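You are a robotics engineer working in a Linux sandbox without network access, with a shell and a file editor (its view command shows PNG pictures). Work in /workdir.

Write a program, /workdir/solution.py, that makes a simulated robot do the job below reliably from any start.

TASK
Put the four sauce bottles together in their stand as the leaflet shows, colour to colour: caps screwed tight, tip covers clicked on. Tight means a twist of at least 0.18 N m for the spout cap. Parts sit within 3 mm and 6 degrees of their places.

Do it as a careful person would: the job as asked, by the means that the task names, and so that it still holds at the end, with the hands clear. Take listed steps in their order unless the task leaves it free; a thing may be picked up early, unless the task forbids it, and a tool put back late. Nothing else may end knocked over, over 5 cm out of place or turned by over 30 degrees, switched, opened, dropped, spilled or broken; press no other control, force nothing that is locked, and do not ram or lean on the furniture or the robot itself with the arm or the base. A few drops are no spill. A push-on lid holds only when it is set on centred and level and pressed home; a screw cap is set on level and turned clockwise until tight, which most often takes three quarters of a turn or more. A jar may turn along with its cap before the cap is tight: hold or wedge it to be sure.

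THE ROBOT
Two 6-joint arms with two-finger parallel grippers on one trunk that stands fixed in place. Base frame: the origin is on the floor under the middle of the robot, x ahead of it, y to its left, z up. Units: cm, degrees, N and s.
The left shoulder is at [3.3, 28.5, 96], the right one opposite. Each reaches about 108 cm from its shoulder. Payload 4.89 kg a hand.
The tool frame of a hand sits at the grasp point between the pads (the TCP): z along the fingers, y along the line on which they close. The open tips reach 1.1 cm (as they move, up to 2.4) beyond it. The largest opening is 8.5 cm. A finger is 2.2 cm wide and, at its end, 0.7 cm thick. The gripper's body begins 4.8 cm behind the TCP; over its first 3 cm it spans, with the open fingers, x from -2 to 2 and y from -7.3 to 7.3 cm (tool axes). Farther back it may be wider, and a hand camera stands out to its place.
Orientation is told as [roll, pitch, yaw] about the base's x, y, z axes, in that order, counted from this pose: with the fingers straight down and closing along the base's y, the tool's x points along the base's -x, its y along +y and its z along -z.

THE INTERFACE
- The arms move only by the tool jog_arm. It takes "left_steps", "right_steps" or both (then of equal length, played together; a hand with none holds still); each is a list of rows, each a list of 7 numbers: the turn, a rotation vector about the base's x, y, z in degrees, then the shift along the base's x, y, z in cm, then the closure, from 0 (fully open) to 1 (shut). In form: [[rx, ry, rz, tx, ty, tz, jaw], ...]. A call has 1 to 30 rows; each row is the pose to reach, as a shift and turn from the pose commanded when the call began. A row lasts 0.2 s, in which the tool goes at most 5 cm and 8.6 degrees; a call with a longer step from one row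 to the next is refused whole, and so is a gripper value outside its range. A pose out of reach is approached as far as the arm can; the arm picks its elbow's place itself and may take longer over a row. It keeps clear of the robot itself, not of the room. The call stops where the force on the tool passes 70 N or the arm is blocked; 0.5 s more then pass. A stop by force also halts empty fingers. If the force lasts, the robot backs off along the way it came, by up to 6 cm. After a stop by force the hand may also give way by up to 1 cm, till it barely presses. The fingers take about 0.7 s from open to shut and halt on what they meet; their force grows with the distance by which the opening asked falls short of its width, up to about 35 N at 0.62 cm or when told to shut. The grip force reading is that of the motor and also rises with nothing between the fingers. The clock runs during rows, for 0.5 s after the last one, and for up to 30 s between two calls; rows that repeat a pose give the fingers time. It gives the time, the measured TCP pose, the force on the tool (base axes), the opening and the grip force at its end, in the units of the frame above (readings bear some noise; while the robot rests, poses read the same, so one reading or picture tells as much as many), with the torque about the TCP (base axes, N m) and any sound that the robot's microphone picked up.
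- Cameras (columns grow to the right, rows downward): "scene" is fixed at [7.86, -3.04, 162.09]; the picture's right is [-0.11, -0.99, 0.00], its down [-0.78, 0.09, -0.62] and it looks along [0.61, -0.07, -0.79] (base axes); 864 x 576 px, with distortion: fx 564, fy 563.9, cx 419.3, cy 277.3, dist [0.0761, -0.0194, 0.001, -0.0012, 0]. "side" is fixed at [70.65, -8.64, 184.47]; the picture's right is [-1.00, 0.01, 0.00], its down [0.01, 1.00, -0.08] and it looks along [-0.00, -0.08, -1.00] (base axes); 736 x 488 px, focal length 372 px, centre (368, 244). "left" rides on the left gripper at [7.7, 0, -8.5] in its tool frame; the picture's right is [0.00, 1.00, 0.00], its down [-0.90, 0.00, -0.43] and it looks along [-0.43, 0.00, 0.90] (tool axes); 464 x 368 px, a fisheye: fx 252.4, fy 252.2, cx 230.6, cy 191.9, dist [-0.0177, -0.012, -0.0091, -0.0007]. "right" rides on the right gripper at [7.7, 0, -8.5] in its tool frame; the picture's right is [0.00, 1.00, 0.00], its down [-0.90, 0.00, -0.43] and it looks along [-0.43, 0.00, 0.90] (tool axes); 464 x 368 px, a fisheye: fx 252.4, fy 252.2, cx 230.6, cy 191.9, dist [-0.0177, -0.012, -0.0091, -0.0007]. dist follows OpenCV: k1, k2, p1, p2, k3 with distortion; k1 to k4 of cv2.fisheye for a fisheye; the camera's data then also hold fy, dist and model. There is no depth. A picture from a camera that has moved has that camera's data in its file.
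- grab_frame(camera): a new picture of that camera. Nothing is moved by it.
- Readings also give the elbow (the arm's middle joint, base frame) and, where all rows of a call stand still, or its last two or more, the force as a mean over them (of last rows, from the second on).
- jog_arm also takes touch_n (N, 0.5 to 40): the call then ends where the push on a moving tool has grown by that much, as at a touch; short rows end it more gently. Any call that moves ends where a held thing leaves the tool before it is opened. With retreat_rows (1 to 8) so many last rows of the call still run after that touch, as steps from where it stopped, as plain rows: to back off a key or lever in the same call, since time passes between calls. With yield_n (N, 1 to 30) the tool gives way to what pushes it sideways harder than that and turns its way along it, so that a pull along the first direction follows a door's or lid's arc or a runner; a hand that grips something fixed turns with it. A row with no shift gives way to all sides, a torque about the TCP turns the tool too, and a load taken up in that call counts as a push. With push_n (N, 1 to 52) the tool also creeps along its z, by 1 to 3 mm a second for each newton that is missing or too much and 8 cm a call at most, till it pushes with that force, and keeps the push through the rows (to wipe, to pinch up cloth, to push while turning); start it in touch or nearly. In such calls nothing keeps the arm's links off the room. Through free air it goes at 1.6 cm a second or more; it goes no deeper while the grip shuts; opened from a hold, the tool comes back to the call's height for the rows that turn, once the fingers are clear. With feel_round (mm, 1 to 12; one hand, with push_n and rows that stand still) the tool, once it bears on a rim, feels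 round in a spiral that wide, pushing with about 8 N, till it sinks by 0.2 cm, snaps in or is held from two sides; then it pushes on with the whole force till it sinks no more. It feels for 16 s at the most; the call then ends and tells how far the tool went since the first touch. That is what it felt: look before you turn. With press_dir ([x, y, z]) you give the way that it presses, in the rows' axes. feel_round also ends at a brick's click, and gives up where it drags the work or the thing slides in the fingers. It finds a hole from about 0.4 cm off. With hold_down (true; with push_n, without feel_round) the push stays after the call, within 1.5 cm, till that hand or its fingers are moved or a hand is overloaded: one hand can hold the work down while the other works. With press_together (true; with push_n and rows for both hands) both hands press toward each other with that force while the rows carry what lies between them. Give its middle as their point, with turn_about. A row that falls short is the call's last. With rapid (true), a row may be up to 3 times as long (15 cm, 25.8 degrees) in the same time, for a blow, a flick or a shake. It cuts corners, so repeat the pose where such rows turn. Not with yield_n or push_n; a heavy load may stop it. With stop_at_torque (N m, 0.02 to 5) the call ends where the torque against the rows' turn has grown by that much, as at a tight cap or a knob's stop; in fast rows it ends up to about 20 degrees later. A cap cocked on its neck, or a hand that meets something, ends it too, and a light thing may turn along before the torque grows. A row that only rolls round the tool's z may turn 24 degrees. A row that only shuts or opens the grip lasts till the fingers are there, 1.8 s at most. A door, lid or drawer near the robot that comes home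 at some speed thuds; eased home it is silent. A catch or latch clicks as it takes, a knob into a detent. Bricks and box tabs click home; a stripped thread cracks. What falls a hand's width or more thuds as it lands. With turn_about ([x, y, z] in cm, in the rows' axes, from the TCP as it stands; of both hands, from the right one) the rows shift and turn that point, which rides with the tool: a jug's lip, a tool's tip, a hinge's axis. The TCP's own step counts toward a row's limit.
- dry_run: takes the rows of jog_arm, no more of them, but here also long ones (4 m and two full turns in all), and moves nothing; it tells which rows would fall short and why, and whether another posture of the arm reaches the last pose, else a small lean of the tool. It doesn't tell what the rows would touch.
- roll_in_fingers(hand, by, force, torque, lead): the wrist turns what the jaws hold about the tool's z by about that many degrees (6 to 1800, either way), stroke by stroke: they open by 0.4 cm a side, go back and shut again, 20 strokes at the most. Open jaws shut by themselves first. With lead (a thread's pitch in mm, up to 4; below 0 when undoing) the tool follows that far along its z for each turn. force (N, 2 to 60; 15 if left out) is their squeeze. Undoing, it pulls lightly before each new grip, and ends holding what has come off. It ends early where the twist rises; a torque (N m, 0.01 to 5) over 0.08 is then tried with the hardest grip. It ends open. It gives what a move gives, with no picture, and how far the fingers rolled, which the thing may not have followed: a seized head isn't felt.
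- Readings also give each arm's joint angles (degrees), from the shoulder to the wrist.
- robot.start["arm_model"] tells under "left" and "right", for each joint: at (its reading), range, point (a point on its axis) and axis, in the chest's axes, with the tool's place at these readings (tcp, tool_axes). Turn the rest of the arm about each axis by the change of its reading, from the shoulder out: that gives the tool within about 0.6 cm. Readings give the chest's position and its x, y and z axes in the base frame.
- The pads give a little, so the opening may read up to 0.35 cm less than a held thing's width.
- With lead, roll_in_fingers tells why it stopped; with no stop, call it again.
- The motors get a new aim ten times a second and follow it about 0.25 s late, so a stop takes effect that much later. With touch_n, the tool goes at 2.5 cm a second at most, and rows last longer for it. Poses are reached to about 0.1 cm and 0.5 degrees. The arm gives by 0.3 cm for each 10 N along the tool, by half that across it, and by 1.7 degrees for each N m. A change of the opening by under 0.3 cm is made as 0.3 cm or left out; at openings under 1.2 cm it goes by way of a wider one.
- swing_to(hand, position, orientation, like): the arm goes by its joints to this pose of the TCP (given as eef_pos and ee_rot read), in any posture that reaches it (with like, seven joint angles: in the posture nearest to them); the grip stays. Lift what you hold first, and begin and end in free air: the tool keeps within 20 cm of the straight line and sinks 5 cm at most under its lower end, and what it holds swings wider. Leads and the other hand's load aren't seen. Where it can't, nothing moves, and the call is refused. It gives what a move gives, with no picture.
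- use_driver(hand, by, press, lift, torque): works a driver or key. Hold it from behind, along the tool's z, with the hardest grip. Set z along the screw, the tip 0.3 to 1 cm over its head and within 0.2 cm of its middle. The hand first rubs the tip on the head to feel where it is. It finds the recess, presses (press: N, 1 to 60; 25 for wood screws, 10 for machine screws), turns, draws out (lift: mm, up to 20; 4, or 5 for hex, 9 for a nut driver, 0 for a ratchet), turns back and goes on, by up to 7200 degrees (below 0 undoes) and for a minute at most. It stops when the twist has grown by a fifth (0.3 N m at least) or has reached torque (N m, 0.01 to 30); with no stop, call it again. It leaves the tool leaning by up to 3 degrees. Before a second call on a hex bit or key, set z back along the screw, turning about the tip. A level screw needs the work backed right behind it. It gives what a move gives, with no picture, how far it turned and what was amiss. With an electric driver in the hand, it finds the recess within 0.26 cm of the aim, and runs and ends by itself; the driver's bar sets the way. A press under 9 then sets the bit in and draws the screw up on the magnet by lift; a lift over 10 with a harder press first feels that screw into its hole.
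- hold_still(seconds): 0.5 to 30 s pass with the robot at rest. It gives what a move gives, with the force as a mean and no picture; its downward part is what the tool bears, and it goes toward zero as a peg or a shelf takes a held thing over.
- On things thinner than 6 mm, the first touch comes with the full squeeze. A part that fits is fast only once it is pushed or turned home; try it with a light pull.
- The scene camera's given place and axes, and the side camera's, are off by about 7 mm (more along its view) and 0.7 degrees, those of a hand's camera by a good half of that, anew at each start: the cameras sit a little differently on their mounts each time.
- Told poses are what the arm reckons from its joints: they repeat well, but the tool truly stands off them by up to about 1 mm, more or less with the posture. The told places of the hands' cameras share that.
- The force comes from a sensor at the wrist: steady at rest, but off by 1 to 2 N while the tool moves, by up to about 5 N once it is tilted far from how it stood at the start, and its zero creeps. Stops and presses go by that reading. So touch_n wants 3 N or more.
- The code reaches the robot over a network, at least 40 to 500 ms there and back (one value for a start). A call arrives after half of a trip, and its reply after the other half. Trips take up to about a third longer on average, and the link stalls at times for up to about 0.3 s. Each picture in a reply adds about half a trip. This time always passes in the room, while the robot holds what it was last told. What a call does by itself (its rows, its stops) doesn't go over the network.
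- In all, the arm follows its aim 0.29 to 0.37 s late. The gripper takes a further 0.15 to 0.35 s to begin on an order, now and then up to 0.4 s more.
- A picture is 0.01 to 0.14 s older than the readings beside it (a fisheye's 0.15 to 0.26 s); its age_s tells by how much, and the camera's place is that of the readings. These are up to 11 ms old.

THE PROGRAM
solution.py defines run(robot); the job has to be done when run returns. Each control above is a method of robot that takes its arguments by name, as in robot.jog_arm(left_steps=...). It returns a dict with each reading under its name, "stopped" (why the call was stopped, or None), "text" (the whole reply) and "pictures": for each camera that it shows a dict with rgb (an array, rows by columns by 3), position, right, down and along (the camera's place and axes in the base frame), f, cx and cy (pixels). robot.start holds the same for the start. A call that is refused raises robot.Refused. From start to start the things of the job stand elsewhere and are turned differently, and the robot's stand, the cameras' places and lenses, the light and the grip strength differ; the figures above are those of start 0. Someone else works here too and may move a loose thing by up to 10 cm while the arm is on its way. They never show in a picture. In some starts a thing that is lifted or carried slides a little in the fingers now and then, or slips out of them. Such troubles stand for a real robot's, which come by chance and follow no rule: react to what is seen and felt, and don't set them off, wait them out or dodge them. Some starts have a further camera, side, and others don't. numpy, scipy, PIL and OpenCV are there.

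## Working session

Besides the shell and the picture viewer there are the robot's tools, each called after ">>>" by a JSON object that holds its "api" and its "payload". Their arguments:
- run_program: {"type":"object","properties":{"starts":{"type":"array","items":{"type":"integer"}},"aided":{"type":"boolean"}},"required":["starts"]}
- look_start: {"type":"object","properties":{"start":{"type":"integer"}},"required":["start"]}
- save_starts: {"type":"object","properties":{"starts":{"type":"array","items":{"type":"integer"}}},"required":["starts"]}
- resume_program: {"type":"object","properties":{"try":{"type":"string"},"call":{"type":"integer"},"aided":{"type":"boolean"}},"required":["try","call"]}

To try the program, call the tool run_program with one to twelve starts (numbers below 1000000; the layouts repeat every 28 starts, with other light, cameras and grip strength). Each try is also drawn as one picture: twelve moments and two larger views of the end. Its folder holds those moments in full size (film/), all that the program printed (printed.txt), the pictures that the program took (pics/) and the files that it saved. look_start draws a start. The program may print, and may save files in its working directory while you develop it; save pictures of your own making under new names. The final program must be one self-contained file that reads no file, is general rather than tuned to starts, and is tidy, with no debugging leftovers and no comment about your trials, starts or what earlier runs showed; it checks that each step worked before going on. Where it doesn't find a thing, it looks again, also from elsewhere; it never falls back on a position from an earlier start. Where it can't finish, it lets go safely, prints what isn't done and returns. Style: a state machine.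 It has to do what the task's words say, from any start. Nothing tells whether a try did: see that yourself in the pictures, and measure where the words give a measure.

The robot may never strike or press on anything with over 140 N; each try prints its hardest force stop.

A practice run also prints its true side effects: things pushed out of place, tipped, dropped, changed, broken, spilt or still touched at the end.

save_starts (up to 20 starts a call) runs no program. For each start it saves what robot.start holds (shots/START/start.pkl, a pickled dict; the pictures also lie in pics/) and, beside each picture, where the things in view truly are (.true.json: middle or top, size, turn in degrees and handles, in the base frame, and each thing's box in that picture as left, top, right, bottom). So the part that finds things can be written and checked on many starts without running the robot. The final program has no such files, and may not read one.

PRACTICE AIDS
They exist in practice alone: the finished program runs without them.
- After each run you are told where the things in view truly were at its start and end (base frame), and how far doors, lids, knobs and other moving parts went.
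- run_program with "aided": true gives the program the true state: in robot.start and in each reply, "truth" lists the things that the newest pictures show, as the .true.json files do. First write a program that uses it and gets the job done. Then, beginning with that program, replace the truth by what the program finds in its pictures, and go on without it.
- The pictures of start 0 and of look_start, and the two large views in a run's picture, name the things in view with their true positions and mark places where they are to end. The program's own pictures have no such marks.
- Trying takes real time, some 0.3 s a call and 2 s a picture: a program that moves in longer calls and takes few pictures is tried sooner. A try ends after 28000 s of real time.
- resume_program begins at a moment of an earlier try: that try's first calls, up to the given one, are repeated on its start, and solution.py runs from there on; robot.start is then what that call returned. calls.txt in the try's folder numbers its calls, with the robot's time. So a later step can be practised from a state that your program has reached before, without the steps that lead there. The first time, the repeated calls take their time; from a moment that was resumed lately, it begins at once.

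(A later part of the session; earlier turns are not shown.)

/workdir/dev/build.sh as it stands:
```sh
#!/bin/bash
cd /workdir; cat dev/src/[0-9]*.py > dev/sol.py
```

```bash
cd /workdir/dev; sed -n 1,290p src/8_job*
```

```text
# ------------------------------------------------------------------------------------ the job

# For the look over the table: x, y, yaw and lean of each hand, high over everything.
SURVEY = {"left": ((44, 24, 45, 0), (58, 28, 10, 0), (62, 6, 0, 0)),
          "right": ((52, -10, 45, 0), (70, -16, 45, 0), (76, -36, 10, 0), (86, -22, -10, 20))}
SURVEY_HEIGHT, SURVEY_SHIFTS = 107.0, ((0, 0), (-7, 0), (-3, 5), (-10, 3))
CLOSE_LOOK = ((1, 0, 8), (-0.5, 0, 14), (-2, 0, 20))
WIDE_LOOK = ((0, 0, 18), (0, 0, 24), (0, 0, 12))
GOES_ON = {"seal": "bottle", "valve": "bottle", "cap": "valve", "cover": "cap"}
# Over the part's final place: where it meets the rim if it is off centre, and below what it has gone in.
ENTRY = {"bottle": (3.8, 1.5), "valve": (0.65, 0.35), "cap": (1.45, 1.1), "cover": (0.95, 0.55)}
NUDGES = [np.zeros(3)] + [radius * heading(first + angle) for radius, first in ((0.19, 0), (0.33, 30))
                          for angle in (0, 120, 240, 60, 180, 300)]
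THREAD_TURN, THREAD_DROP = 1180.0, 0.6
LOOSE_TORQUE, TIGHT_TORQUE = 0.09, 0.32
MOST_SETBACKS, MOST_LOOKS = 8, 16


class Job:
    """The state machine: each state is a method that returns the next state."""

    def __init__(self, robot):
        self.link, self.room = Link(robot), Room()
        self.arms = right, left = [Arm(self.link, hand, self.room) for hand in HANDS]
        right.other, left.other = left, right
        self.tight, self.abandoned = set(), set()
        self.setbacks, self.looks, self.survey_shifts = Counter(), Counter(), cycle(SURVEY_SHIFTS)
        self.kind = self.sauce = self.part = self.arm = self.grasp = self.close_looks = self.teamwork = None

    def run(self):
        state = self.survey
        while state:
            try:
                state = state()
            except (Setback, ValueError) as setback:  # the latter comes of a fit to a picture that shows too little
                print(f"Setback in {state.__name__}: {setback}.")
                self.setbacks[self.step] += 1
                state = self.recover if self.setbacks[self.step] < MOST_SETBACKS else self.give_up

    @property
    def step(self):
        return self.kind, self.sauce

    @property
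    def seat(self):
        return self.room.seat(*self.step)

    def steps_left(self):
        """What is still to be done, in the leaflet's order."""
        done = set(self.room.fitted) | {("twist", sauce) for sauce in self.tight}
        steps = product(("bottle", "seal", "valve", "cap", "twist", "cover"), self.room.order or SAUCES)
        return [step for step in steps if step not in done]

    def next_step(self):
        """Choose what to do next; a step that keeps failing lets the others of its kind go first."""
        steps = [(kind, sauce) for kind, sauce in self.steps_left() if sauce not in self.abandoned]
        if not steps:
            return self.finish
        self.kind, self.sauce = min(steps, key=lambda step: (step[0] != steps[0][0], self.setbacks[step] // 2))
        self.part = self.grasp = None
        return self.hold_bottle if self.kind == "twist" else self.find_part

    # ---- looking

    def look_over_table(self):
        """Pictures of the whole table, each time from other places."""
        views, shift = [], np.array([*next(self.survey_shifts), SURVEY_HEIGHT])
        for arm in self.arms[::-1]:
            arm.other.park()
            pictures, poses = [], []
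            for x, y, yaw, lean in SURVEY[arm.hand]:
                arm.travel(Pose(shift + [x, y, 0], aim(yaw, lean, yaw)), FULL_OPENING)
                pictures.append(arm.picture())
                poses.append(arm.pose)
            if arm.lens is None:
                arm.lens = Lens(pictures[0])
                arm.lens.calibrate(pictures, poses)
            views += [View(picture, arm.lens, FULL_OPENING) for picture in pictures]
        return views

    def survey(self):
        """Find the stand, what surrounds it, and all parts."""
        room = self.room
        for arm in self.arms:
            if arm.pose.position[2] < SURVEY_HEIGHT:
                arm.back_off(np.array([-3, 0, SURVEY_HEIGHT + 3 - arm.pose.position[2]]))
        views = self.look_over_table()
        found = find_stand(views)
        if found is None:
            raise Setback("the stand is not in view")
        room.table, room.table_width = find_table(views, found[0])
        room.leaflet = find_leaflet(views, room.table, room.table_width)
        room.trays = find_trays(views, room)
        room.stand, room.order = found
        for kind in SEATS:
            for colour, count in Counter(colour_of(kind, sauce) for sauce in SAUCES).items():
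                room.loose += detect(views, room, kind, colour, count)
        room.ribs = [Frame(at_height(part.middle, TABLE_TOP), room.table.yaw)
                     for part in room.loose if part.kind == "seal"]
        return self.next_step

    def locate_stand(self, arm):
        """Find the stand anew, from several places in front of it."""
        room, views = self.room, []
        for along in (0, 9, -9):
            point = room.stand.point([along, 0, 7])
            views.append(arm.look_at(point, ((0, 0, 22), (0, 0, 28)), room.parts, -room.stand.v))
            found = find_stand(views, room.order)
            if found:
                room.move_stand(found[0])
                return
        raise Setback("the stand is not in view")

    def find_part(self):
        """Choose a part for this step and have a close look at it; after trouble, from two new sides."""
        room, colour = self.room, colour_of(*self.step)
        self.looks[self.step] += 1
        if self.looks[self.step] > MOST_LOOKS:
            return self.give_up
        parts = [part for part in room.loose if (part.kind, part.colour) == (self.kind, colour)]
        parts = ([part for part in parts if room.over_cup(part, self.sauce)]
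                 or [part for part in parts if part.lowest < CUP_RIM])
        if not parts:
            return self.search
        plans = [(plan_grasp(self.arms, part, self.sauce), part) for part in parts]
        grasp, self.part = min(plans, key=lambda plan: plan[0].cost if plan[0] else np.inf)
        arm = grasp.arm if grasp else min(self.arms, key=lambda arm: norm(self.part.middle - ARM_BASE[arm.hand]))
        arm.other.park()
        point = self.part.top if self.kind == "bottle" and self.part.tilt < 10 else self.part.middle
        skip = [self.part] + room.stack(self.sauce) * room.over_cup(self.part, self.sauce)
        side = heading(137 * self.looks[self.step])
        trouble = any(self.setbacks[self.kind, sauce] for sauce in SAUCES) or self.looks[self.step] > 3
        sides = (side, -side) if trouble else (None,)
        self.close_looks = [arm.look_at(point, CLOSE_LOOK, skip, side) for side in sides]
        if not self.update_part(self.close_looks):
            return self.search
        if self.kind == "seal" and room.over_cup(self.part, self.sauce):
            room.loose.remove(self.part)
            self.arm, room.fitted[self.step] = arm, self.seat
            return self.level_seal if self.part.tilt > 20 else self.push_seal
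        self.plan(self.arms)
        return self.pick_up

    def update_part(self, views):
        """Take over where pictures show the part; tells whether they do."""
        seen = refit(self.part, views, self.room)
        self.room.loose.remove(self.part)
        if seen:
            self.part = seen
            self.room.loose.append(seen)
        return seen is not None

    def search(self):
        """Look for a part that is missing: round its last place, then all over the table."""
        room, colour = self.room, colour_of(*self.step)

        def look(place, side=None):
            arm = min(self.arms, key=lambda arm: norm(place - ARM_BASE[arm.hand]) + 15 * (arm.hand == "left"))
            with suppress(Setback):
                arm.other.park()
                return [arm.look_at(place, WIDE_LOOK, side=side)]
            return []

        def lookouts():
            if self.part:
                place = at_height(self.part.middle, TABLE_TOP + (SHOULDER if self.kind == "bottle" else 0))
                yield look(place, -room.stand.v) + look(place, room.stand.u)
            yield self.look_over_table()
            for u, v in product((-12, 12), (-9, 9)):
                yield look(room.stand.point([u, v, 0]))

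        for views in lookouts():
            found = views and detect(views, room, self.kind, colour, 1)
            if found:
                room.loose += found
                return self.find_part
        self.looks[self.step] += 4
        raise Setback(f"the {colour} {self.kind} is nowhere to be seen")

    # ---- taking and bringing

    def plan(self, arms):
        self.grasp = plan_grasp(arms, self.part, self.sauce)
        if self.grasp is None:
            raise Setback(f"there is no way to take the {self.part}")
        self.arm = self.grasp.arm
        return self.grasp

    def pick_up(self):
        """Go to the part, see that it is still there, and take it."""
        arm = self.arm
        arm.other.park()
        arm.travel(self.grasp.approach, self.grasp.hold.opening)
        view, before = arm.look(), self.part
        in_place = self.kind != "seal" and coverage(before, [view]) > 0.8
        if not in_place and not self.update_part([view]):
            return self.search
        shift = self.part.point(BULK[self.kind]) - before.point(BULK[self.kind])
        aside = norm(np.cross(shift, unit(before.middle - view.origin)))
        if aside > 0.8 or not self.update_part([view, *self.close_looks]):
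            raise Setback(f"the {before} has moved")
        grasp = self.plan([arm])
        if np.greater(arm.pose.gap(grasp.approach), (1.0, 6)).any():
            arm.travel(grasp.approach, grasp.hold.opening)
        if arm.opening != grasp.hold.opening:
            arm.grip(grasp.hold.opening)
        arm.settle(grasp.approach)
        if not arm.glide(grasp.pose):
            raise Setback(f"the fingers met something on their way to the {self.part}")
        if grasp.hold.depth < 0:
            arm.feel_down(0.7, step=0.06)
            slope = abs(grasp.pose.rotation[2, 1])
            if slope > 0.05:  # the upper finger sinks as it shuts
                arm.shift(UP * slope * grasp.hold.opening / 2)
        else:
            arm.settle(grasp.pose)
        arm.grip(0.0)
        if abs(arm.width - grasp.hold.width) > (0.3 if grasp.hold.use == "fit" else 0.8):
            raise Setback(f"the fingers have closed to {arm.width} cm on the {self.part}")
        self.room.loose.remove(self.part)
        off_plan = (grasp.pose.position - arm.pose.position) @ arm.pose.rotation * [1, 0, 1]
        arm.held, arm.held_width = grasp.held.moved(grasp.held.middle + off_plan), arm.width
        arm.withdraw()
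        return self.bring if grasp.purpose == "fit" else self.set_aside

    def set_aside(self):
        """Set the held part down where it can be taken better."""
        arm, hold, moving = self.arm, self.grasp.hold, self.grasp.purpose == "move"
        rotation = drop_rotation(self.grasp.pose.rotation, arm.held, self.grasp.purpose)
        drop = (moving and plan_drop(arm, arm.held, hold, rotation, self.part, self.sauce, True)
                or plan_drop(arm, arm.held, hold, rotation, self.part, self.sauce, False))
        if drop is None:
            raise Setback(f"there is no free spot for the {self.part}")
        arm.travel(drop.pose.shifted(UP * APPROACH))
        if not arm.feel_down(APPROACH - 1.2, step=0.5):
            arm.feel_down(2.2, step=0.15)
        self.part = drop.part
        self.room.loose.append(drop.part)
        arm.release(hold.opening)
        arm.withdraw()
        return self.find_part

    def bring(self):
        """Carry the part over its seat and see exactly where both are."""
        arm, stand_found = self.arm, False
        for _ in range(5):
            rotation = plan_fitting(arm, arm.held, self.sauce)
            if rotation is None:
                return self.set_aside
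            held, seat = arm.held, self.seat
            arm.travel(hover_over(held, rotation, seat, LABEL_BACKDROP))
            view = arm.look()
            self.see_load(view)
            if norm(arm.held.middle - held.middle) > 0.5 or angle_between(arm.held.axis, held.axis) > 8:
                continue
            if self.kind == "cover":
                arm.travel(hover_over(arm.held, rotation, seat))
                view = arm.look()
            if not self.see_seat(view, stand_found):
                self.locate_stand(arm)
                stand_found = True
            elif norm(self.seat.middle - seat.middle) < 0.8:
                return self.hook_on if self.kind == "seal" else self.set_on
        raise Setback(f"the {self.part} and its seat do not keep their places")

    def see_load(self, view):
        """Take over how a picture shows the part between the fingers."""
        arm = self.arm
        load = refit_held(arm.load, view, arm.pose.rotation)
        if load is None:
            raise Setback(f"the {arm.held} is not seen between the fingers")
        arm.held = load.relative_to(*arm.pose)

    def see_seat(self, view, stand_found):
        """Take over where a picture shows what the part goes on; tells whether the seat's place is known now."""
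        room = self.room
        if self.kind == "bottle":
            stand = refine_stand([view], room.stand)
            cover = label_cover([view], stand.point(LABEL_SPOTS))[range(4), [SAUCES.index(name) for name in room.order]]
            if cover.sum() > 1.7:
                room.move_stand(stand)
            return cover.sum() > 1.7 or stand_found
        point = locate_fitted(room.fitted[GOES_ON[self.kind], self.sauce], view)
        if point is None or norm((point - self.seat.middle) * FLAT) > 0.5 and not stand_found:
            return False
        sight, shift = unit(point - view.origin) * FLAT, (point - self.seat.middle) * FLAT
        if self.kind == "cover" and norm(shift) < 0.5:  # a view from the side tells little about distance
            point = point - sight * (sight @ shift)
```

```bash
cd /workdir/dev; sed -n 291,540p src/8_job*; cat lay.py; cat m.py
```

```text
        room.move_stack(self.sauce, point)
        return True

    # ---- fitting

    def set_on(self):
        """Lower the part into its seat; where it meets a rim, try right beside."""
        arm, seat = self.arm, self.seat
        rim, inside = ENTRY[self.kind]
        rotation = upright(arm.pose.rotation, arm.held)
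        home = Pose(seat.middle - rotation @ arm.held.middle, rotation)
        self.link.sounds.clear()
        arm.settle(Pose(at_height(home.position, arm.pose.position[2]), rotation))
        for nudge in NUDGES:
            arm.settle(home.shifted(nudge + UP * (rim + 0.45)))
            arm.feel_down(rim + 0.8, step=0.2 if self.kind == "bottle" else 0.12)
            if arm.load.middle[2] - seat.middle[2] < inside:
                self.room.fitted[self.step] = seat
                self.room.move_stack(self.sauce, arm.load.middle)
                return {"cap": self.run_down, "cover": self.click_on}.get(self.kind, self.let_go)
            arm.back_off(UP * 0.5)
        raise Setback(f"the {self.part} does not go into its seat")

    def let_go(self):
        self.arm.release(self.grasp.hold.opening)
        self.arm.withdraw()
        return self.check_fit

    def hook_on(self):
        """Hook the free side of the seal on the neck, and let go of the other side at the rim."""
        arm = self.arm
        above, dipped, drawn = hook_poses(arm.held, upright(arm.pose.rotation, arm.held), self.seat)
        arm.settle(above)
        arm.settle(dipped)
        arm.glide(drawn)
        if not arm.feel_down(0.8, step=0.08):
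            raise Setback("the finger in the seal has missed the bottle's rim")
        self.room.fitted[self.step] = self.seat
        arm.release(HOLDS["seal"][0].opening)
        arm.back_off(UP * 2.0)
        return self.push_seal

    def level_seal(self):
        """Press on the high side of a seal that hangs askew on the mouth, and draw it out over the rim."""
        arm, outward = self.arm, -unit(self.part.axis * FLAT)
        rim = self.room.fitted["bottle", self.sauce].top + NECK_RADIUS * outward
        arm.travel(Pose(rim + UP * (reach_of_tips(0.0) + 3.0), plumb(arm.pose.rotation)), 0.0)
        if arm.feel_down(2.8, step=0.2):
            arm.shift(0.6 * outward, step=0.1, push_n=4)
        arm.back_off(UP * 2.0)
        return self.push_seal

    def push_seal(self):
        """Push the seal down the neck to the shoulder, with the finger tips on either side."""
        arm, seal = self.arm, self.seat
        arm.opening = 2 * NECK_RADIUS + 0.3
        home = Pose(seal.top + UP * reach_of_tips(arm.opening), plumb(arm.pose.rotation))
        for yaw in (0, 60, -60):
            pose = home.turned(UP * yaw, seal.middle)
            above = pose.shifted(UP * 2.6)
            if arm.clearance([pose, above], arm.opening, skip=self.room.stack(self.sauce)).min() < 0:
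                continue
            if np.greater(arm.pose.gap(above), (4, 25)).any():
                arm.travel(above.shifted(UP))
            arm.settle(above)
            for force in (18, 30, 40):
                arm.feel_down(arm.pose.position[2] - home.position[2] + 0.04 * force, step=0.2, force=force)
                excess = arm.pose.position[2] - home.position[2]
                if excess < 0.1:
                    break
            arm.back_off(UP * 6.0)
            if excess < 0.2:
                return self.check_fit
        raise Setback("the seal does not go down to the shoulder")

    def run_down(self):
        """Screw the cap down to its stop, stroke by stroke, pushing lightly so that the thread takes."""
        arm, hold, cap = self.arm, self.grasp.hold, self.seat
        regrip = cap.point(hold.height + 0.3) + UP * (reach_of_tips(hold.width) - hold.depth)
        arm.held, turned, sunk = None, 0.0, 0.0
        for stroke in range(12):
            angle, height = min(arm.room_to_turn(cap.middle, -1), max(THREAD_TURN - turned, 150)), arm.pose.position[2]
            arm.twist(-angle, cap.middle, push_n=12 if stroke < 6 else 20)
            turned, sunk = turned + angle, sunk + height - arm.pose.position[2]
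            arm.grip(hold.opening - 0.3)
            if turned > THREAD_TURN - 30 and sunk > THREAD_DROP:
                arm.back_off(UP * 6.0)
                return self.check_fit
            arm.shift(UP * 0.7)
            arm.twist(min(arm.room_to_turn(cap.middle, 1), max(THREAD_TURN - turned, 150)), cap.middle)
            arm.settle(Pose(regrip, plumb(arm.pose.rotation)))
            arm.grip(0.0)
            if abs(arm.width - hold.width) > 0.3:
                break
        raise Setback("the cap does not go down its thread")

    def click_on(self):
        """Let go of the cover and press it home with the shut finger tips."""
        arm = self.arm
        arm.feel_down(0.4, step=0.1, force=7)
        arm.release(self.grasp.hold.opening)
        arm.withdraw()
        home = over_cover(arm.pose.rotation, self.seat)
        arm.travel(home.shifted(UP * 3.0), 0.0)
        arm.settle(home.shifted(UP * 1.0))
        touched = arm.feel_down(1.5)
        for force in (26, 38, 52) if touched else ():
            if not self.link.heard("snap"):
                arm.jog([(np.zeros(3), np.zeros(3))] * 10, push_n=force)
        excess = arm.pose.position[2] - home.position[2]
        arm.back_off(UP * 5.0)
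        if not touched or not self.link.heard("snap") and abs(excess) > 0.25:
            raise Setback("the cover has not clicked on")
        return self.check_fit

    def check_fit(self):
        """See that the part sits in its place, from further sides if need be."""
        arm, room = self.arm, self.room
        part = room.fitted[self.step]
        arm.grip(6.0)
        for side in (None, -room.stand.v, room.stand.u):
            view = arm.look() if side is None else arm.look_at(part.top, CLOSE_LOOK, room.stack(self.sauce), side)
            point = locate_fitted(part, view)
            if point is not None and norm((point - part.middle) * FLAT) < 0.5:
                return self.next_step
        raise Setback(f"the {part} is not seen in its place")

    # ---- tightening

    def hold_bottle(self):
        """Bring both hands to a bottle, see that it is where it was, and take it by its body."""
        for _ in range(3):
            plan = self.teamwork = plan_tightening(self.arms, self.sauce)
            if plan is None:
                raise Setback("the hands cannot both get at the bottle")
            plan.twister.park()
            plan.holder.travel(plan.before, BODY_OPENING)
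            plan.twister.travel(plan.above, HOLDS["cap"][0].opening)
            cap = self.room.fitted["cap", self.sauce]
            point = locate_fitted(cap, plan.twister.look())
            if point is not None and norm((point - cap.middle) * FLAT) < 0.45:
                if not plan.holder.glide(plan.body):
                    raise Setback("the fingers met something on their way to the bottle")
                plan.holder.grip(BODY_GRIP)
                return self.tighten
            if point is None:
                plan.twister.park()
                self.locate_stand(plan.holder)
            else:
                self.room.move_stack(self.sauce, point)
        raise Setback(f"the {self.sauce} cap is not seen in its place")

    def tighten(self):
        """Twist the cap of the held bottle until it is tight."""
        plan, axis = self.teamwork, self.room.seat("cap", self.sauce).middle
        twister = plan.twister
        if not twister.glide(plan.skirt):
            raise Setback("the fingers met something on their way to the cap")
        for _ in range(20):
            torque = self.twist_cap(twister, axis)
            twister.grip(HOLDS["cap"][0].opening)
            if torque >= TIGHT_TORQUE:
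                print(f"The {self.sauce} cap is tight at {torque:.2f} N m.")
                self.tight.add(self.sauce)
                twister.back_off(UP * 6.0)
                plan.holder.grip(BODY_OPENING)
                plan.holder.back_off(plan.before.position - plan.body.position)
                return self.next_step
            if torque > 2 * LOOSE_TORQUE:  # the cap is at its stop, but the bottle turns along
                plan.holder.grip(0.0)
            twister.twist(turn_vector(plan.skirt.rotation @ twister.pose.rotation.T)[2], axis)
            twister.settle(plan.skirt)
        raise Setback("the cap does not get tight")

    def twist_cap(self, arm, axis):
        """One stroke on a cap, in small steps wherever it may be at its stop; gives its second highest torque."""
        start, idle, small_steps, torques = arm.pose, arm.torque_about(axis), 4, [0.0, 0.0]
        arm.grip(0.0)
        if abs(arm.width - HOLDS["cap"][0].width) > 0.3:
            raise Setback("the fingers have missed the cap")
        while sorted(torques)[-2] < TIGHT_TORQUE and len(torques) < 45:
            left = STROKE - start.gap(arm.pose)[1]
            if small_steps and left > -12:
                arm.twist(-1.0 if torques[-1] > TIGHT_TORQUE else -2.0, axis)
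                small_steps -= 1
            elif left > 4 and arm.twist(-left, axis, step=3.0, stop_at_torque=LOOSE_TORQUE):
                small_steps = 6
            else:
                break
            torques.append(arm.torque_about(axis) - idle)
            small_steps = max(small_steps, 3 * (torques[-1] > LOOSE_TORQUE))
        return sorted(torques)[-2]

    # ---- setbacks and endings

    def recover(self):
        """Get the hands empty and clear, so that the step can begin anew."""
        room = self.room
        if self.grasp:
            room.failed_grasps.append(self.grasp)
        unseated = room.fitted.pop(self.step, None)
        for arm in self.arms:
            if arm.held and arm.still_holds():
                arm.back_off(UP * 3.0)
                return self.set_aside
        lost = next((arm.load for arm in self.arms if arm.held), None)
        self.clear_hands()
        if unseated or lost and room.over_cup(lost, self.sauce, 6.0):
            room.loose.append(self.seat)
        elif lost:
            self.part = lost
            return self.search
        return self.next_step if room.stand else self.survey

    def clear_hands(self):
        for arm in sorted(self.arms, key=lambda arm: -arm.pose.position[2]):
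            arm.held = None
            if arm.pose.position[2] < 100:
                arm.grip(min(arm.width + 1.2, FULL_OPENING))
                arm.withdraw()

    def give_up(self):
        """Leave this bottle unfinished: put down what is held, and go on with the others."""
        self.abandoned.add(self.sauce)
        for arm in self.arms:
            with suppress(Setback):
                if arm.held and arm.still_holds():
                    self.set_aside()
            with suppress(Setback):
                if arm.held:
                    arm.feel_down(arm.load.lowest - TABLE_TOP + 1, step=1.0)
        with suppress(Setback):
            self.clear_hands()
        return self.next_step if self.room.stand else self.finish

    def finish(self):
        for arm in self.arms:
            with suppress(Setback):
                arm.park()
        names = {"twist": "tightening of the cap"}
        left = [f"{names.get(kind, kind)} ({sauce})" for kind, sauce in self.steps_left()]
        print("Not done: " + ", ".join(left) + "." if left else "All four bottles are put together.")


def run(robot):
    Job(robot).run()
"lay.py [-s] starts: survey from logged pictures (-s: redo), check against truth, plan every part"
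from m import *
import time
from collections import Counter
NAMES={'bottle':'bottle','seal':'neck seal','valve':'drip valve','cap':'spout cap','cover':'tip cover'}
class L:
    def __init__(s): s.reply={}; [s.set(h,S.PARKED[h],8.53) for h in S.HANDS]
    def set(s,h,pose,w): s.reply.update({h+'_eef_pos':pose.position,h+'_ee_rot':S.Rotation.from_matrix(pose.rotation@S.FINGERS_DOWN).as_euler('xyz',degrees=True),h+'_opening':w})
def survey_views(s):
    if s<38:
        sys.path.insert(0,'/workdir/tmp'); import t7
        vs,T,O=t7.views(s); return vs,T
    E=[pickle.load(open(f,'rb')) for f in sorted(glob.glob(f'/workdir/runs/03[12]_start{s}/log/[0-9]*.pkl'))]
    vs=[]
    for h in('left','right'):
        P=[e['pic'] for e in E if e['cam']==h]; l=S.Lens(P[0]); l.calibrate(P,[pose(e) for e in E if e['cam']==h]); vs+=[S.View(p,l,8.53) for p in P]
    T={(t['name'],tuple(t['centre'])):t for e in E for t in e['truth'] or []}
    return vs,list(T.values())
def room_of(s,redo=False):
    f=f'/workdir/tmp/lay{s}.pkl'
    if os.path.exists(f) and not redo: return pickle.load(open(f,'rb'))
    vs,T=survey_views(s); room=S.Room(); found=S.find_stand(vs)
    room.table,room.table_width=S.find_table(vs,found[0]); room.leaflet=S.find_leaflet(vs,room.table,room.table_width)
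    room.trays=S.find_trays(vs,room); room.stand,room.order=found
    for kind in S.SEATS:
        for c,n in Counter(S.colour_of(kind,x) for x in S.SAUCES).items(): room.loose+=S.detect(vs,room,kind,c,n)
    room.ribs=[S.Frame(S.at_height(p.middle,72),room.table.yaw) for p in room.loose if p.kind=='seal']
    pickle.dump((room,T),open(f,'wb')); return room,T
def arms_of(r):
    l=L(); arms=[S.Arm(l,h,r) for h in S.HANDS]; arms[0].other,arms[1].other=arms[1],arms[0]; return arms
def check(s,r,T):
    out=[]
    for t in T:
        k=[k for k,n in NAMES.items() if t['name'].endswith(n)]
        if not k: continue
        P=[p for p in r.loose if p.kind==k[0]]; p=min(P,key=lambda p:S.norm(p.middle-t['centre'])); d=S.norm(p.middle-t['centre'])
        if d>0.6 or abs(p.tilt-t['tilt'])>8: out.append(f"{t['name']} {t['centre']} tilt {t['tilt']}: d={d:.1f} tilt {p.tilt:.0f}")
    miss=[(k,c) for k in S.SEATS for c,n in Counter(S.colour_of(k,x) for x in S.SAUCES).items() if sum((p.kind,p.colour)==(k,c) for p in r.loose)<n]
    print(s,'truth',len(T),'missing',miss,'trays',len(r.trays),out,flush=True)
def plan(s,r):
    r=pickle.loads(pickle.dumps(r)); r.failed_grasps=[]; arms=arms_of(r); out=[]
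    for kind in S.SEATS:
        for sauce in r.order:
            P=[p for p in r.loose if p.kind==kind and p.colour==S.colour_of(kind,sauce)]
            if P:
                p=P[0]; txt=f"{sauce[0]}{kind} {S.norm((p.middle-S.ARM_BASE['right'])*S.FLAT):.0f}/{p.tilt:.0f}:"
                for n in range(4):
                    t=time.time(); g=S.plan_grasp(arms,p,sauce)
                    if not g: txt+='NONE'; break
                    txt+=f" {g.arm.hand[0]}{g.purpose}{S.HOLDS[kind].index(g.hold) if g.hold in S.HOLDS[kind] else ''}({g.pose.lean:.0f},c{g.cost:.0f}"+(f",{time.time()-t:.0f}s)" if time.time()-t>2 else ')')
                    if g.purpose=='fit': break
                    r.loose.remove(p)
                    if g.purpose=='push': p=p.moved(p.middle+g.way)
                    else: p=S.plan_drop(g.arm,g.held,g.hold,S.drop_rotation(g.pose.rotation,g.held,g.purpose),p,sauce,g.purpose=='move').part
                    r.loose.append(p)
                r.loose.remove(p)
                if not g or n>1+(kind=='cap') or 's)' in txt or any('move%d'%k in txt for k in range(1,7)) or '-v' in sys.argv: out.append(txt)
            r.fitted[kind,sauce]=r.seat(kind,sauce)
        if kind=='cap': out+=[f'NO TIGHTEN {x}' for x in r.order if S.plan_tightening(arms,x) is None]
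    print('    ',' | '.join(out),flush=True)
if __name__=='__main__':
    redo='-s' in sys.argv
    for s in [int(a) for a in sys.argv[1:] if a[0]!='-']:
        r,T=room_of(s,redo); check(s,r,T)
        if '-n' not in sys.argv: plan(s,r)
import sys,pickle,cv2,numpy as np,glob,os
sys.path.insert(0,'/workdir/dev'); import sol as S
np.set_printoptions(precision=2,suppress=True,linewidth=200)
def rundir(run): return sorted(glob.glob(f'/workdir/runs/{run}*'))[0]
def load(f):
    e=pickle.load(open(f,'rb'))
    if e['pic']['rgb'].ndim==1: e['pic']['rgb']=cv2.imdecode(e['pic']['rgb'],1)
    return e
def entries(run): return [load(f) for f in sorted(glob.glob(rundir(run)+'/log/[0-9]*.pkl'))]
def entry(run,n): return load(rundir(run)+f'/log/{n:04d}.pkl')
def pose(e):
    h=e['cam']; return S.Pose(np.array(e['read'][h+'_eef_pos']),S.Rotation.from_euler('xyz',e['read'][h+'_ee_rot'],degrees=True).as_matrix()@S.FINGERS_DOWN)
def view(e):
    l=S.Lens(e['pic'])
    if e['mount']:
        l.mount,l.white=e['mount'][:2]
        if len(e['mount'])>2: l.offset=e['mount'][2]
        else: l.offset=(pose(e).eye-e['pic']['position'])@S.told_axes(e['pic']); l.mount=l.mount+np.r_[0.07*S.CAMERA_AXES[0],0,0,0]
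    return S.View(e['pic'],l,e['read'][e['cam']+'_opening'])
def save(ims,cols,name='a'):
    ims=list(ims); H=max(i.shape[0] for i in ims); W=max(i.shape[1] for i in ims)
    ims=[np.pad(i,((0,H-i.shape[0]),(0,W-i.shape[1]),(0,0))) for i in ims]
    cols=min(cols,len(ims))
    while len(ims)%cols: ims.append(ims[0]*0)
    cv2.imwrite(f'/workdir/tmp/{name}.png',np.vstack([np.hstack(ims[r:r+cols]) for r in range(0,len(ims),cols)])[...,::-1])
def show(e,sc=1,parts=(),pts=None,centre=None,half=60,g=0.8):
    v=view(e); im=(255*(e['pic']['rgb']/255)**g).astype('u1'); o=np.zeros(2)
    if centre is not None:
        c=v.project(np.array(centre,float)).round().astype(int); c=np.clip(c,half,[464-half,368-half]); o=c-half; im=im[o[1]:o[1]+2*half,o[0]:o[0]+2*half]
    im=cv2.resize(im,None,fx=sc,fy=sc,interpolation=cv2.INTER_CUBIC)
    P=[]
    for p in parts:
        a,b=S.across(p.axis); t=np.radians(np.arange(0,360,10))[:,None]
        rings=[(r,h) for r,h in p.shape.outline if r>0] if p.kind!='seal' else [(1.8,.25),(2.3,.25)]
        P+=[p.point(h)+r*(a*np.cos(t)+b*np.sin(t)) for r,h in rings]
    if pts is not None: P.append(np.reshape(pts,(-1,3)))
    if P:
        for q in (v.project(np.vstack(P))-o+0.5)*sc-0.5: cv2.circle(im,tuple(int(round(x)) for x in q),0 if sc<2 else 1,(255,0,255),-1)
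    cv2.putText(im,e['tag'],(5,14),0,0.45,(0,255,0),1); return im
if __name__=='__main__':
    run=sys.argv[1]; sc=float(sys.argv[2]); cols=int(sys.argv[3]); ns=[int(x) for x in sys.argv[4:]]
    E=[entry(run,n) for n in ns] if ns else entries(run)
    save([show(e,sc) for e in E],cols)
import json, functools
def pure_pic(run,n):
    f=glob.glob(rundir(run)+f'/pics/{n:03d}_*.png')[0]; p=json.load(open(f[:-4]+'.json')); p['rgb']=cv2.imread(f)[...,::-1].copy(); p['cam']=f[:-4].split('_')[-1]
    R=S.told_axes(p)@S.CAMERA_AXES.T; p['pose']=S.Pose(np.array(p['position'])-R@(S.CAMERA_PLACE+([.08,.06,.07] if p['cam']=='right' else [0,.02,.04])),R); return p
@functools.lru_cache(None)
def pure_lens(run,cam):
    ns=[int(os.path.basename(f)[:3]) for f in sorted(glob.glob(rundir(run)+f'/pics/???_{cam}.png'))][1:5 if cam=='right' else 4]; P=[pure_pic(run,n) for n in ns]
    l=S.Lens(P[0]); l.calibrate(P,[p['pose'] for p in P]); return l
def pure_entry(run,n,opening,**more):
    p=pure_pic(run,n); h=p['cam']; l=pure_lens(run,h)
    return dict(tag=f'{run[-2:]} {n}',run=run,n=n,cam=h,pic=p,mount=(l.mount,l.white,l.offset),read={h+'_eef_pos':p['pose'].position,h+'_ee_rot':S.Rotation.from_matrix(p['pose'].rotation@S.FINGERS_DOWN).as_euler('xyz',degrees=True),h+'_opening':opening},**more)
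def pure_view(run,n,opening=6.0):
    p=pure_pic(run,n); return S.View(p,pure_lens(run,p['cam']),opening)
def pure_room(run):
    from collections import Counter
    ns=sorted(int(os.path.basename(f).split('_')[0]) for f in glob.glob(rundir(run)+'/pics/*.png'))[:12]; ns=[n for n in ns if n][:7]
    vs=[pure_view(run,n,8.53) for n in ns]; room=S.Room(); found=S.find_stand(vs)
    room.table,room.table_width=S.find_table(vs,found[0]); room.leaflet=S.find_leaflet(vs,room.table,room.table_width)
    room.trays=S.find_trays(vs,room); room.stand,room.order=found
    for kind in S.SEATS:
        for c,n in Counter(S.colour_of(kind,x) for x in S.SAUCES).items(): room.loose+=S.detect(vs,room,kind,c,n)
    room.ribs=[S.Frame(S.at_height(p.middle,72),room.table.yaw) for p in room.loose if p.kind=='seal']
    return room
```

```bash
cd /workdir/dev; ./build.sh; (time ./py lay.py -s $(seq 28 41) > /workdir/tmp/l1.txt 2>&1 &  time ./py lay.py -s $(seq 42 55) > /workdir/tmp/l2.txt 2>&1; wait); cat /workdir/tmp/l1.txt /workdir/tmp/l2.txt
```

```text
Traceback (most recent call last):
  File "/workdir/dev/lay.py", line 64, in <module>
    r,T=room_of(s,redo); check(s,r,T)
        ~~~~~~~^^^^^^^^
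  File "/workdir/dev/lay.py", line 22, in room_of
    vs,T=survey_views(s); room=S.Room(); found=S.find_stand(vs)
         ~~~~~~~~~~~~^^^
  File "/workdir/dev/lay.py", line 12, in survey_views
    vs,T,O=t7.views(s); return vs,T
           ~~~~~~~~^^^
  File "/workdir/tmp/t3.py", line 7, in views
    E=[e for e in L if e['cam']==h]; lens=S.Lens(E[0]['pic']); lens.calibrate([e['pic'] for e in E])
                                                               ~~~~~~~~~~~~~~^^^^^^^^^^^^^^^^^^^^^^^
TypeError: Lens.calibrate() missing 1 required positional argument: 'poses'
42 truth 16 missing [] trays 2 ['drip valve [86.0, 6.1, 73.0] tilt 0: d=0.4 tilt 180', 'drip valve [83.3, -39.4, 73.3] tilt 17: d=0.5 tilt 1']
     bvalve 93/180: rraise1(30,c17) rraise0(15,c13) rfit0(0,c1) | bcover 98/90: rmove3(23,c28) rfit0(45,c4)
43 truth 16 missing [] trays 2 []
     gcover 105/90: rmove1(45,c25) rfit0(45,c4)
44 truth 16 missing [] trays 2 []
     
45 truth 16 missing [] trays 2 []
     
46 truth 16 missing [] trays 2 []
     gcover 97/90: rmove1(23,c24) rfit0(45,c4)
47 truth 16 missing [] trays 2 []
     
48 truth 16 missing [] trays 2 []
     
49 truth 16 missing [] trays 2 []
     
50 truth 16 missing [] trays 2 ['neck seal [38.0, 16.0, 73.6] tilt 0: d=0.7 tilt 0']
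     
51 truth 16 missing [] trays 2 []
     bcap 88/120: rmove2(30,c27) rraise0(46,c15) rfit0(0,c1)
52 truth 16 missing [] trays 2 ['drip valve [85.0, 12.5, 73.0] tilt 0: d=0.2 tilt 179']
     gvalve 96/179: rraise1(30,c18) rraise0(45,c11) rfit0(0,c1)
53 truth 16 missing [] trays 2 []
     
54 truth 16 missing [] trays 2 ['drip valve [73.8, -12.3, 73.0] tilt 0: d=1.4 tilt 0']
     
55 truth 16 missing [] trays 2 []
     
real	0m0.393s
user	0m0.341s
sys	0m0.045s

real	4m47.849s
user	4m47.007s
sys	0m1.960s
```

```bash
cd /workdir/dev; (./py lay.py $(seq 28 37) > /workdir/tmp/l1.txt 2>&1 &  ./py lay.py -s $(seq 38 41) > /workdir/tmp/l2.txt 2>&1; wait); cat /workdir/tmp/l1.txt /workdir/tmp/l2.txt; ls /workdir/runs | tail -30; cat /workdir/runs/052_start82/printed.txt
```

```text
28 truth 16 missing [] trays 2 []
     
29 truth 16 missing [] trays 2 ['spout cap [88.6, 14.4, 73.7] tilt 121: d=1.6 tilt 90']
     ycover 87/90: rmove6(0,c33) rfit0(45,c4) | rcover 77/90: rmove1(8,c23) rfit0(45,c4)
30 truth 16 missing [] trays 2 []
     
31 truth 16 missing [] trays 2 ['drip valve [77.3, -40.4, 73.3] tilt 17: d=0.4 tilt 0', 'neck seal [43.7, 1.8, 73.6] tilt 0: d=0.9 tilt 0']
     ycap 106/90: rmove2(37,c29) rraise0(38,c10) rfit0(0,c1) | rcover 99/90: rmove1(23,c24) rfit0(45,c4)
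32 truth 16 missing [] trays 2 []
     
33 truth 16 missing [] trays 2 []
     gcover 73/90: rmove1(0,c23) rfit0(45,c4)
34 truth 16 missing [] trays 2 ['spout cap [99.4, -54.8, 74.2] tilt 90: d=0.8 tilt 121']
     
35 truth 16 missing [] trays 2 []
     
36 truth 16 missing [] trays 2 []
     
37 truth 16 missing [] trays 2 []
     ycover 103/90: rmove1(45,c25) rfit0(45,c4)
38 truth 16 missing [] trays 2 []
     ycover 72/90: rmove2(0,c25) rfit0(45,c4) | rcover 86/90: rmove6(0,c33) rfit0(45,c4)
39 truth 16 missing [] trays 2 ['spout cap [80.8, -38.2, 74.1] tilt 102: d=0.2 tilt 92']
     bcover 88/90: rmove1(23,c24) rfit0(45,c4)
40 truth 16 missing [] trays 2 []
     
41 truth 16 missing [] trays 2 []
     gcover 103/90: rmove2(45,c27) rfit0(45,c4)
042_start62
042_start63
042_start64
042_start65
043_start67
043_start68
044_start69
044_start71
045_start71
046_start72
046_start73
047_start72
047_start73
048_start73
048_start74
049_start56
049_start58
049_start61
049_start65
050_start61
051_start75
051_start76
051_start77
051_start78
052_start79
052_start80
052_start81
052_start82
052_start83
052_start84
Setback in set_on: the yellow bottle does not go into its seat.
Setback in hook_on: the finger in the seal has missed the bottle's rim.
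Setback in set_aside: the right arm was stopped on its way: stopped in row 5 (right hand): the force on the tool passed its limit at 90 N (the readings are from after the stop); the commanded pose is now the measured one.
Setback in hook_on: the finger in the seal has missed the bottle's rim.
Setback in set_aside: the right arm was stopped on its way: stopped in row 8 (right hand): the force on the tool passed its limit at 78 N (the readings are from after the stop); the commanded pose is now the measured one.
Setback in hook_on: the finger in the seal has missed the bottle's rim.
Setback in bring: the black seal has slipped.
Setback in search: the black seal is nowhere to be seen.
Setback in search: the black seal is nowhere to be seen.
Setback in pick_up: the red cap has slipped.
The brown cap is tight at 0.37 N m.
The yellow cap is tight at 0.40 N m.
The red cap is tight at 0.32 N m.
Not done: seal (green), valve (green), cap (green), tightening of the cap (green), cover (green).
```

```bash
cd /workdir/dev; ls /workdir/runs/052_start82/pics/*.png | awk -F/ '{print $NF}' | awk -F_ '$1>=400 && $1<=500' | tr '\n' ' '; cat full.py pics.py; ./py pics.py 052_start82 410 470 0.8 4
```

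```text
401_right.png 404_right.png 406_right.png 417_right.png 420_right.png 424_left.png 426_left.png 428_left.png 433_right.png 436_right.png 438_right.png 440_right.png 442_right.png 447_left.png 453_right.png 455_right.png 462_left.png 464_left.png 466_left.png 471_right.png 473_right.png 475_right.png 478_right.png 480_right.png 485_left.png 490_right.png 492_right.png 497_right.png 499_right.png "full.py RUN scale cols n...: whole pictures of a pure run"
from m import *
R=sys.argv[1]; sc=float(sys.argv[2]); ims=[]
for n in sys.argv[4:]:
    if ':' in n: R,n=n.split(':')
    im=cv2.resize(pure_pic(R,int(n))['rgb'],None,fx=sc,fy=sc,interpolation=cv2.INTER_CUBIC); cv2.putText(im,R+' '+n,(5,14),0,0.45,(0,255,0),1); ims.append(im)
save(ims,int(sys.argv[3]))
"pics.py run lo hi [scale cols]: contact sheet of a pure run's pictures"
from m import *
run=sys.argv[1]; lo,hi=int(sys.argv[2]),int(sys.argv[3]); sc=float(sys.argv[4]) if len(sys.argv)>4 else .7; cols=int(sys.argv[5]) if len(sys.argv)>5 else 10
ims=[]
for f in sorted(glob.glob(rundir(run)+'/pics/*.png')):
    n=int(os.path.basename(f).split('_')[0])
    if lo<=n<=hi:
        im=cv2.resize(cv2.imread(f)[80:300,130:330,::-1],None,fx=sc,fy=sc,interpolation=cv2.INTER_AREA if sc<1 else cv2.INTER_CUBIC); cv2.putText(im,str(n),(3,12),0,.45,(255,0,255),1); ims.append(im)
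save(ims,cols); print(len(ims))
16
```

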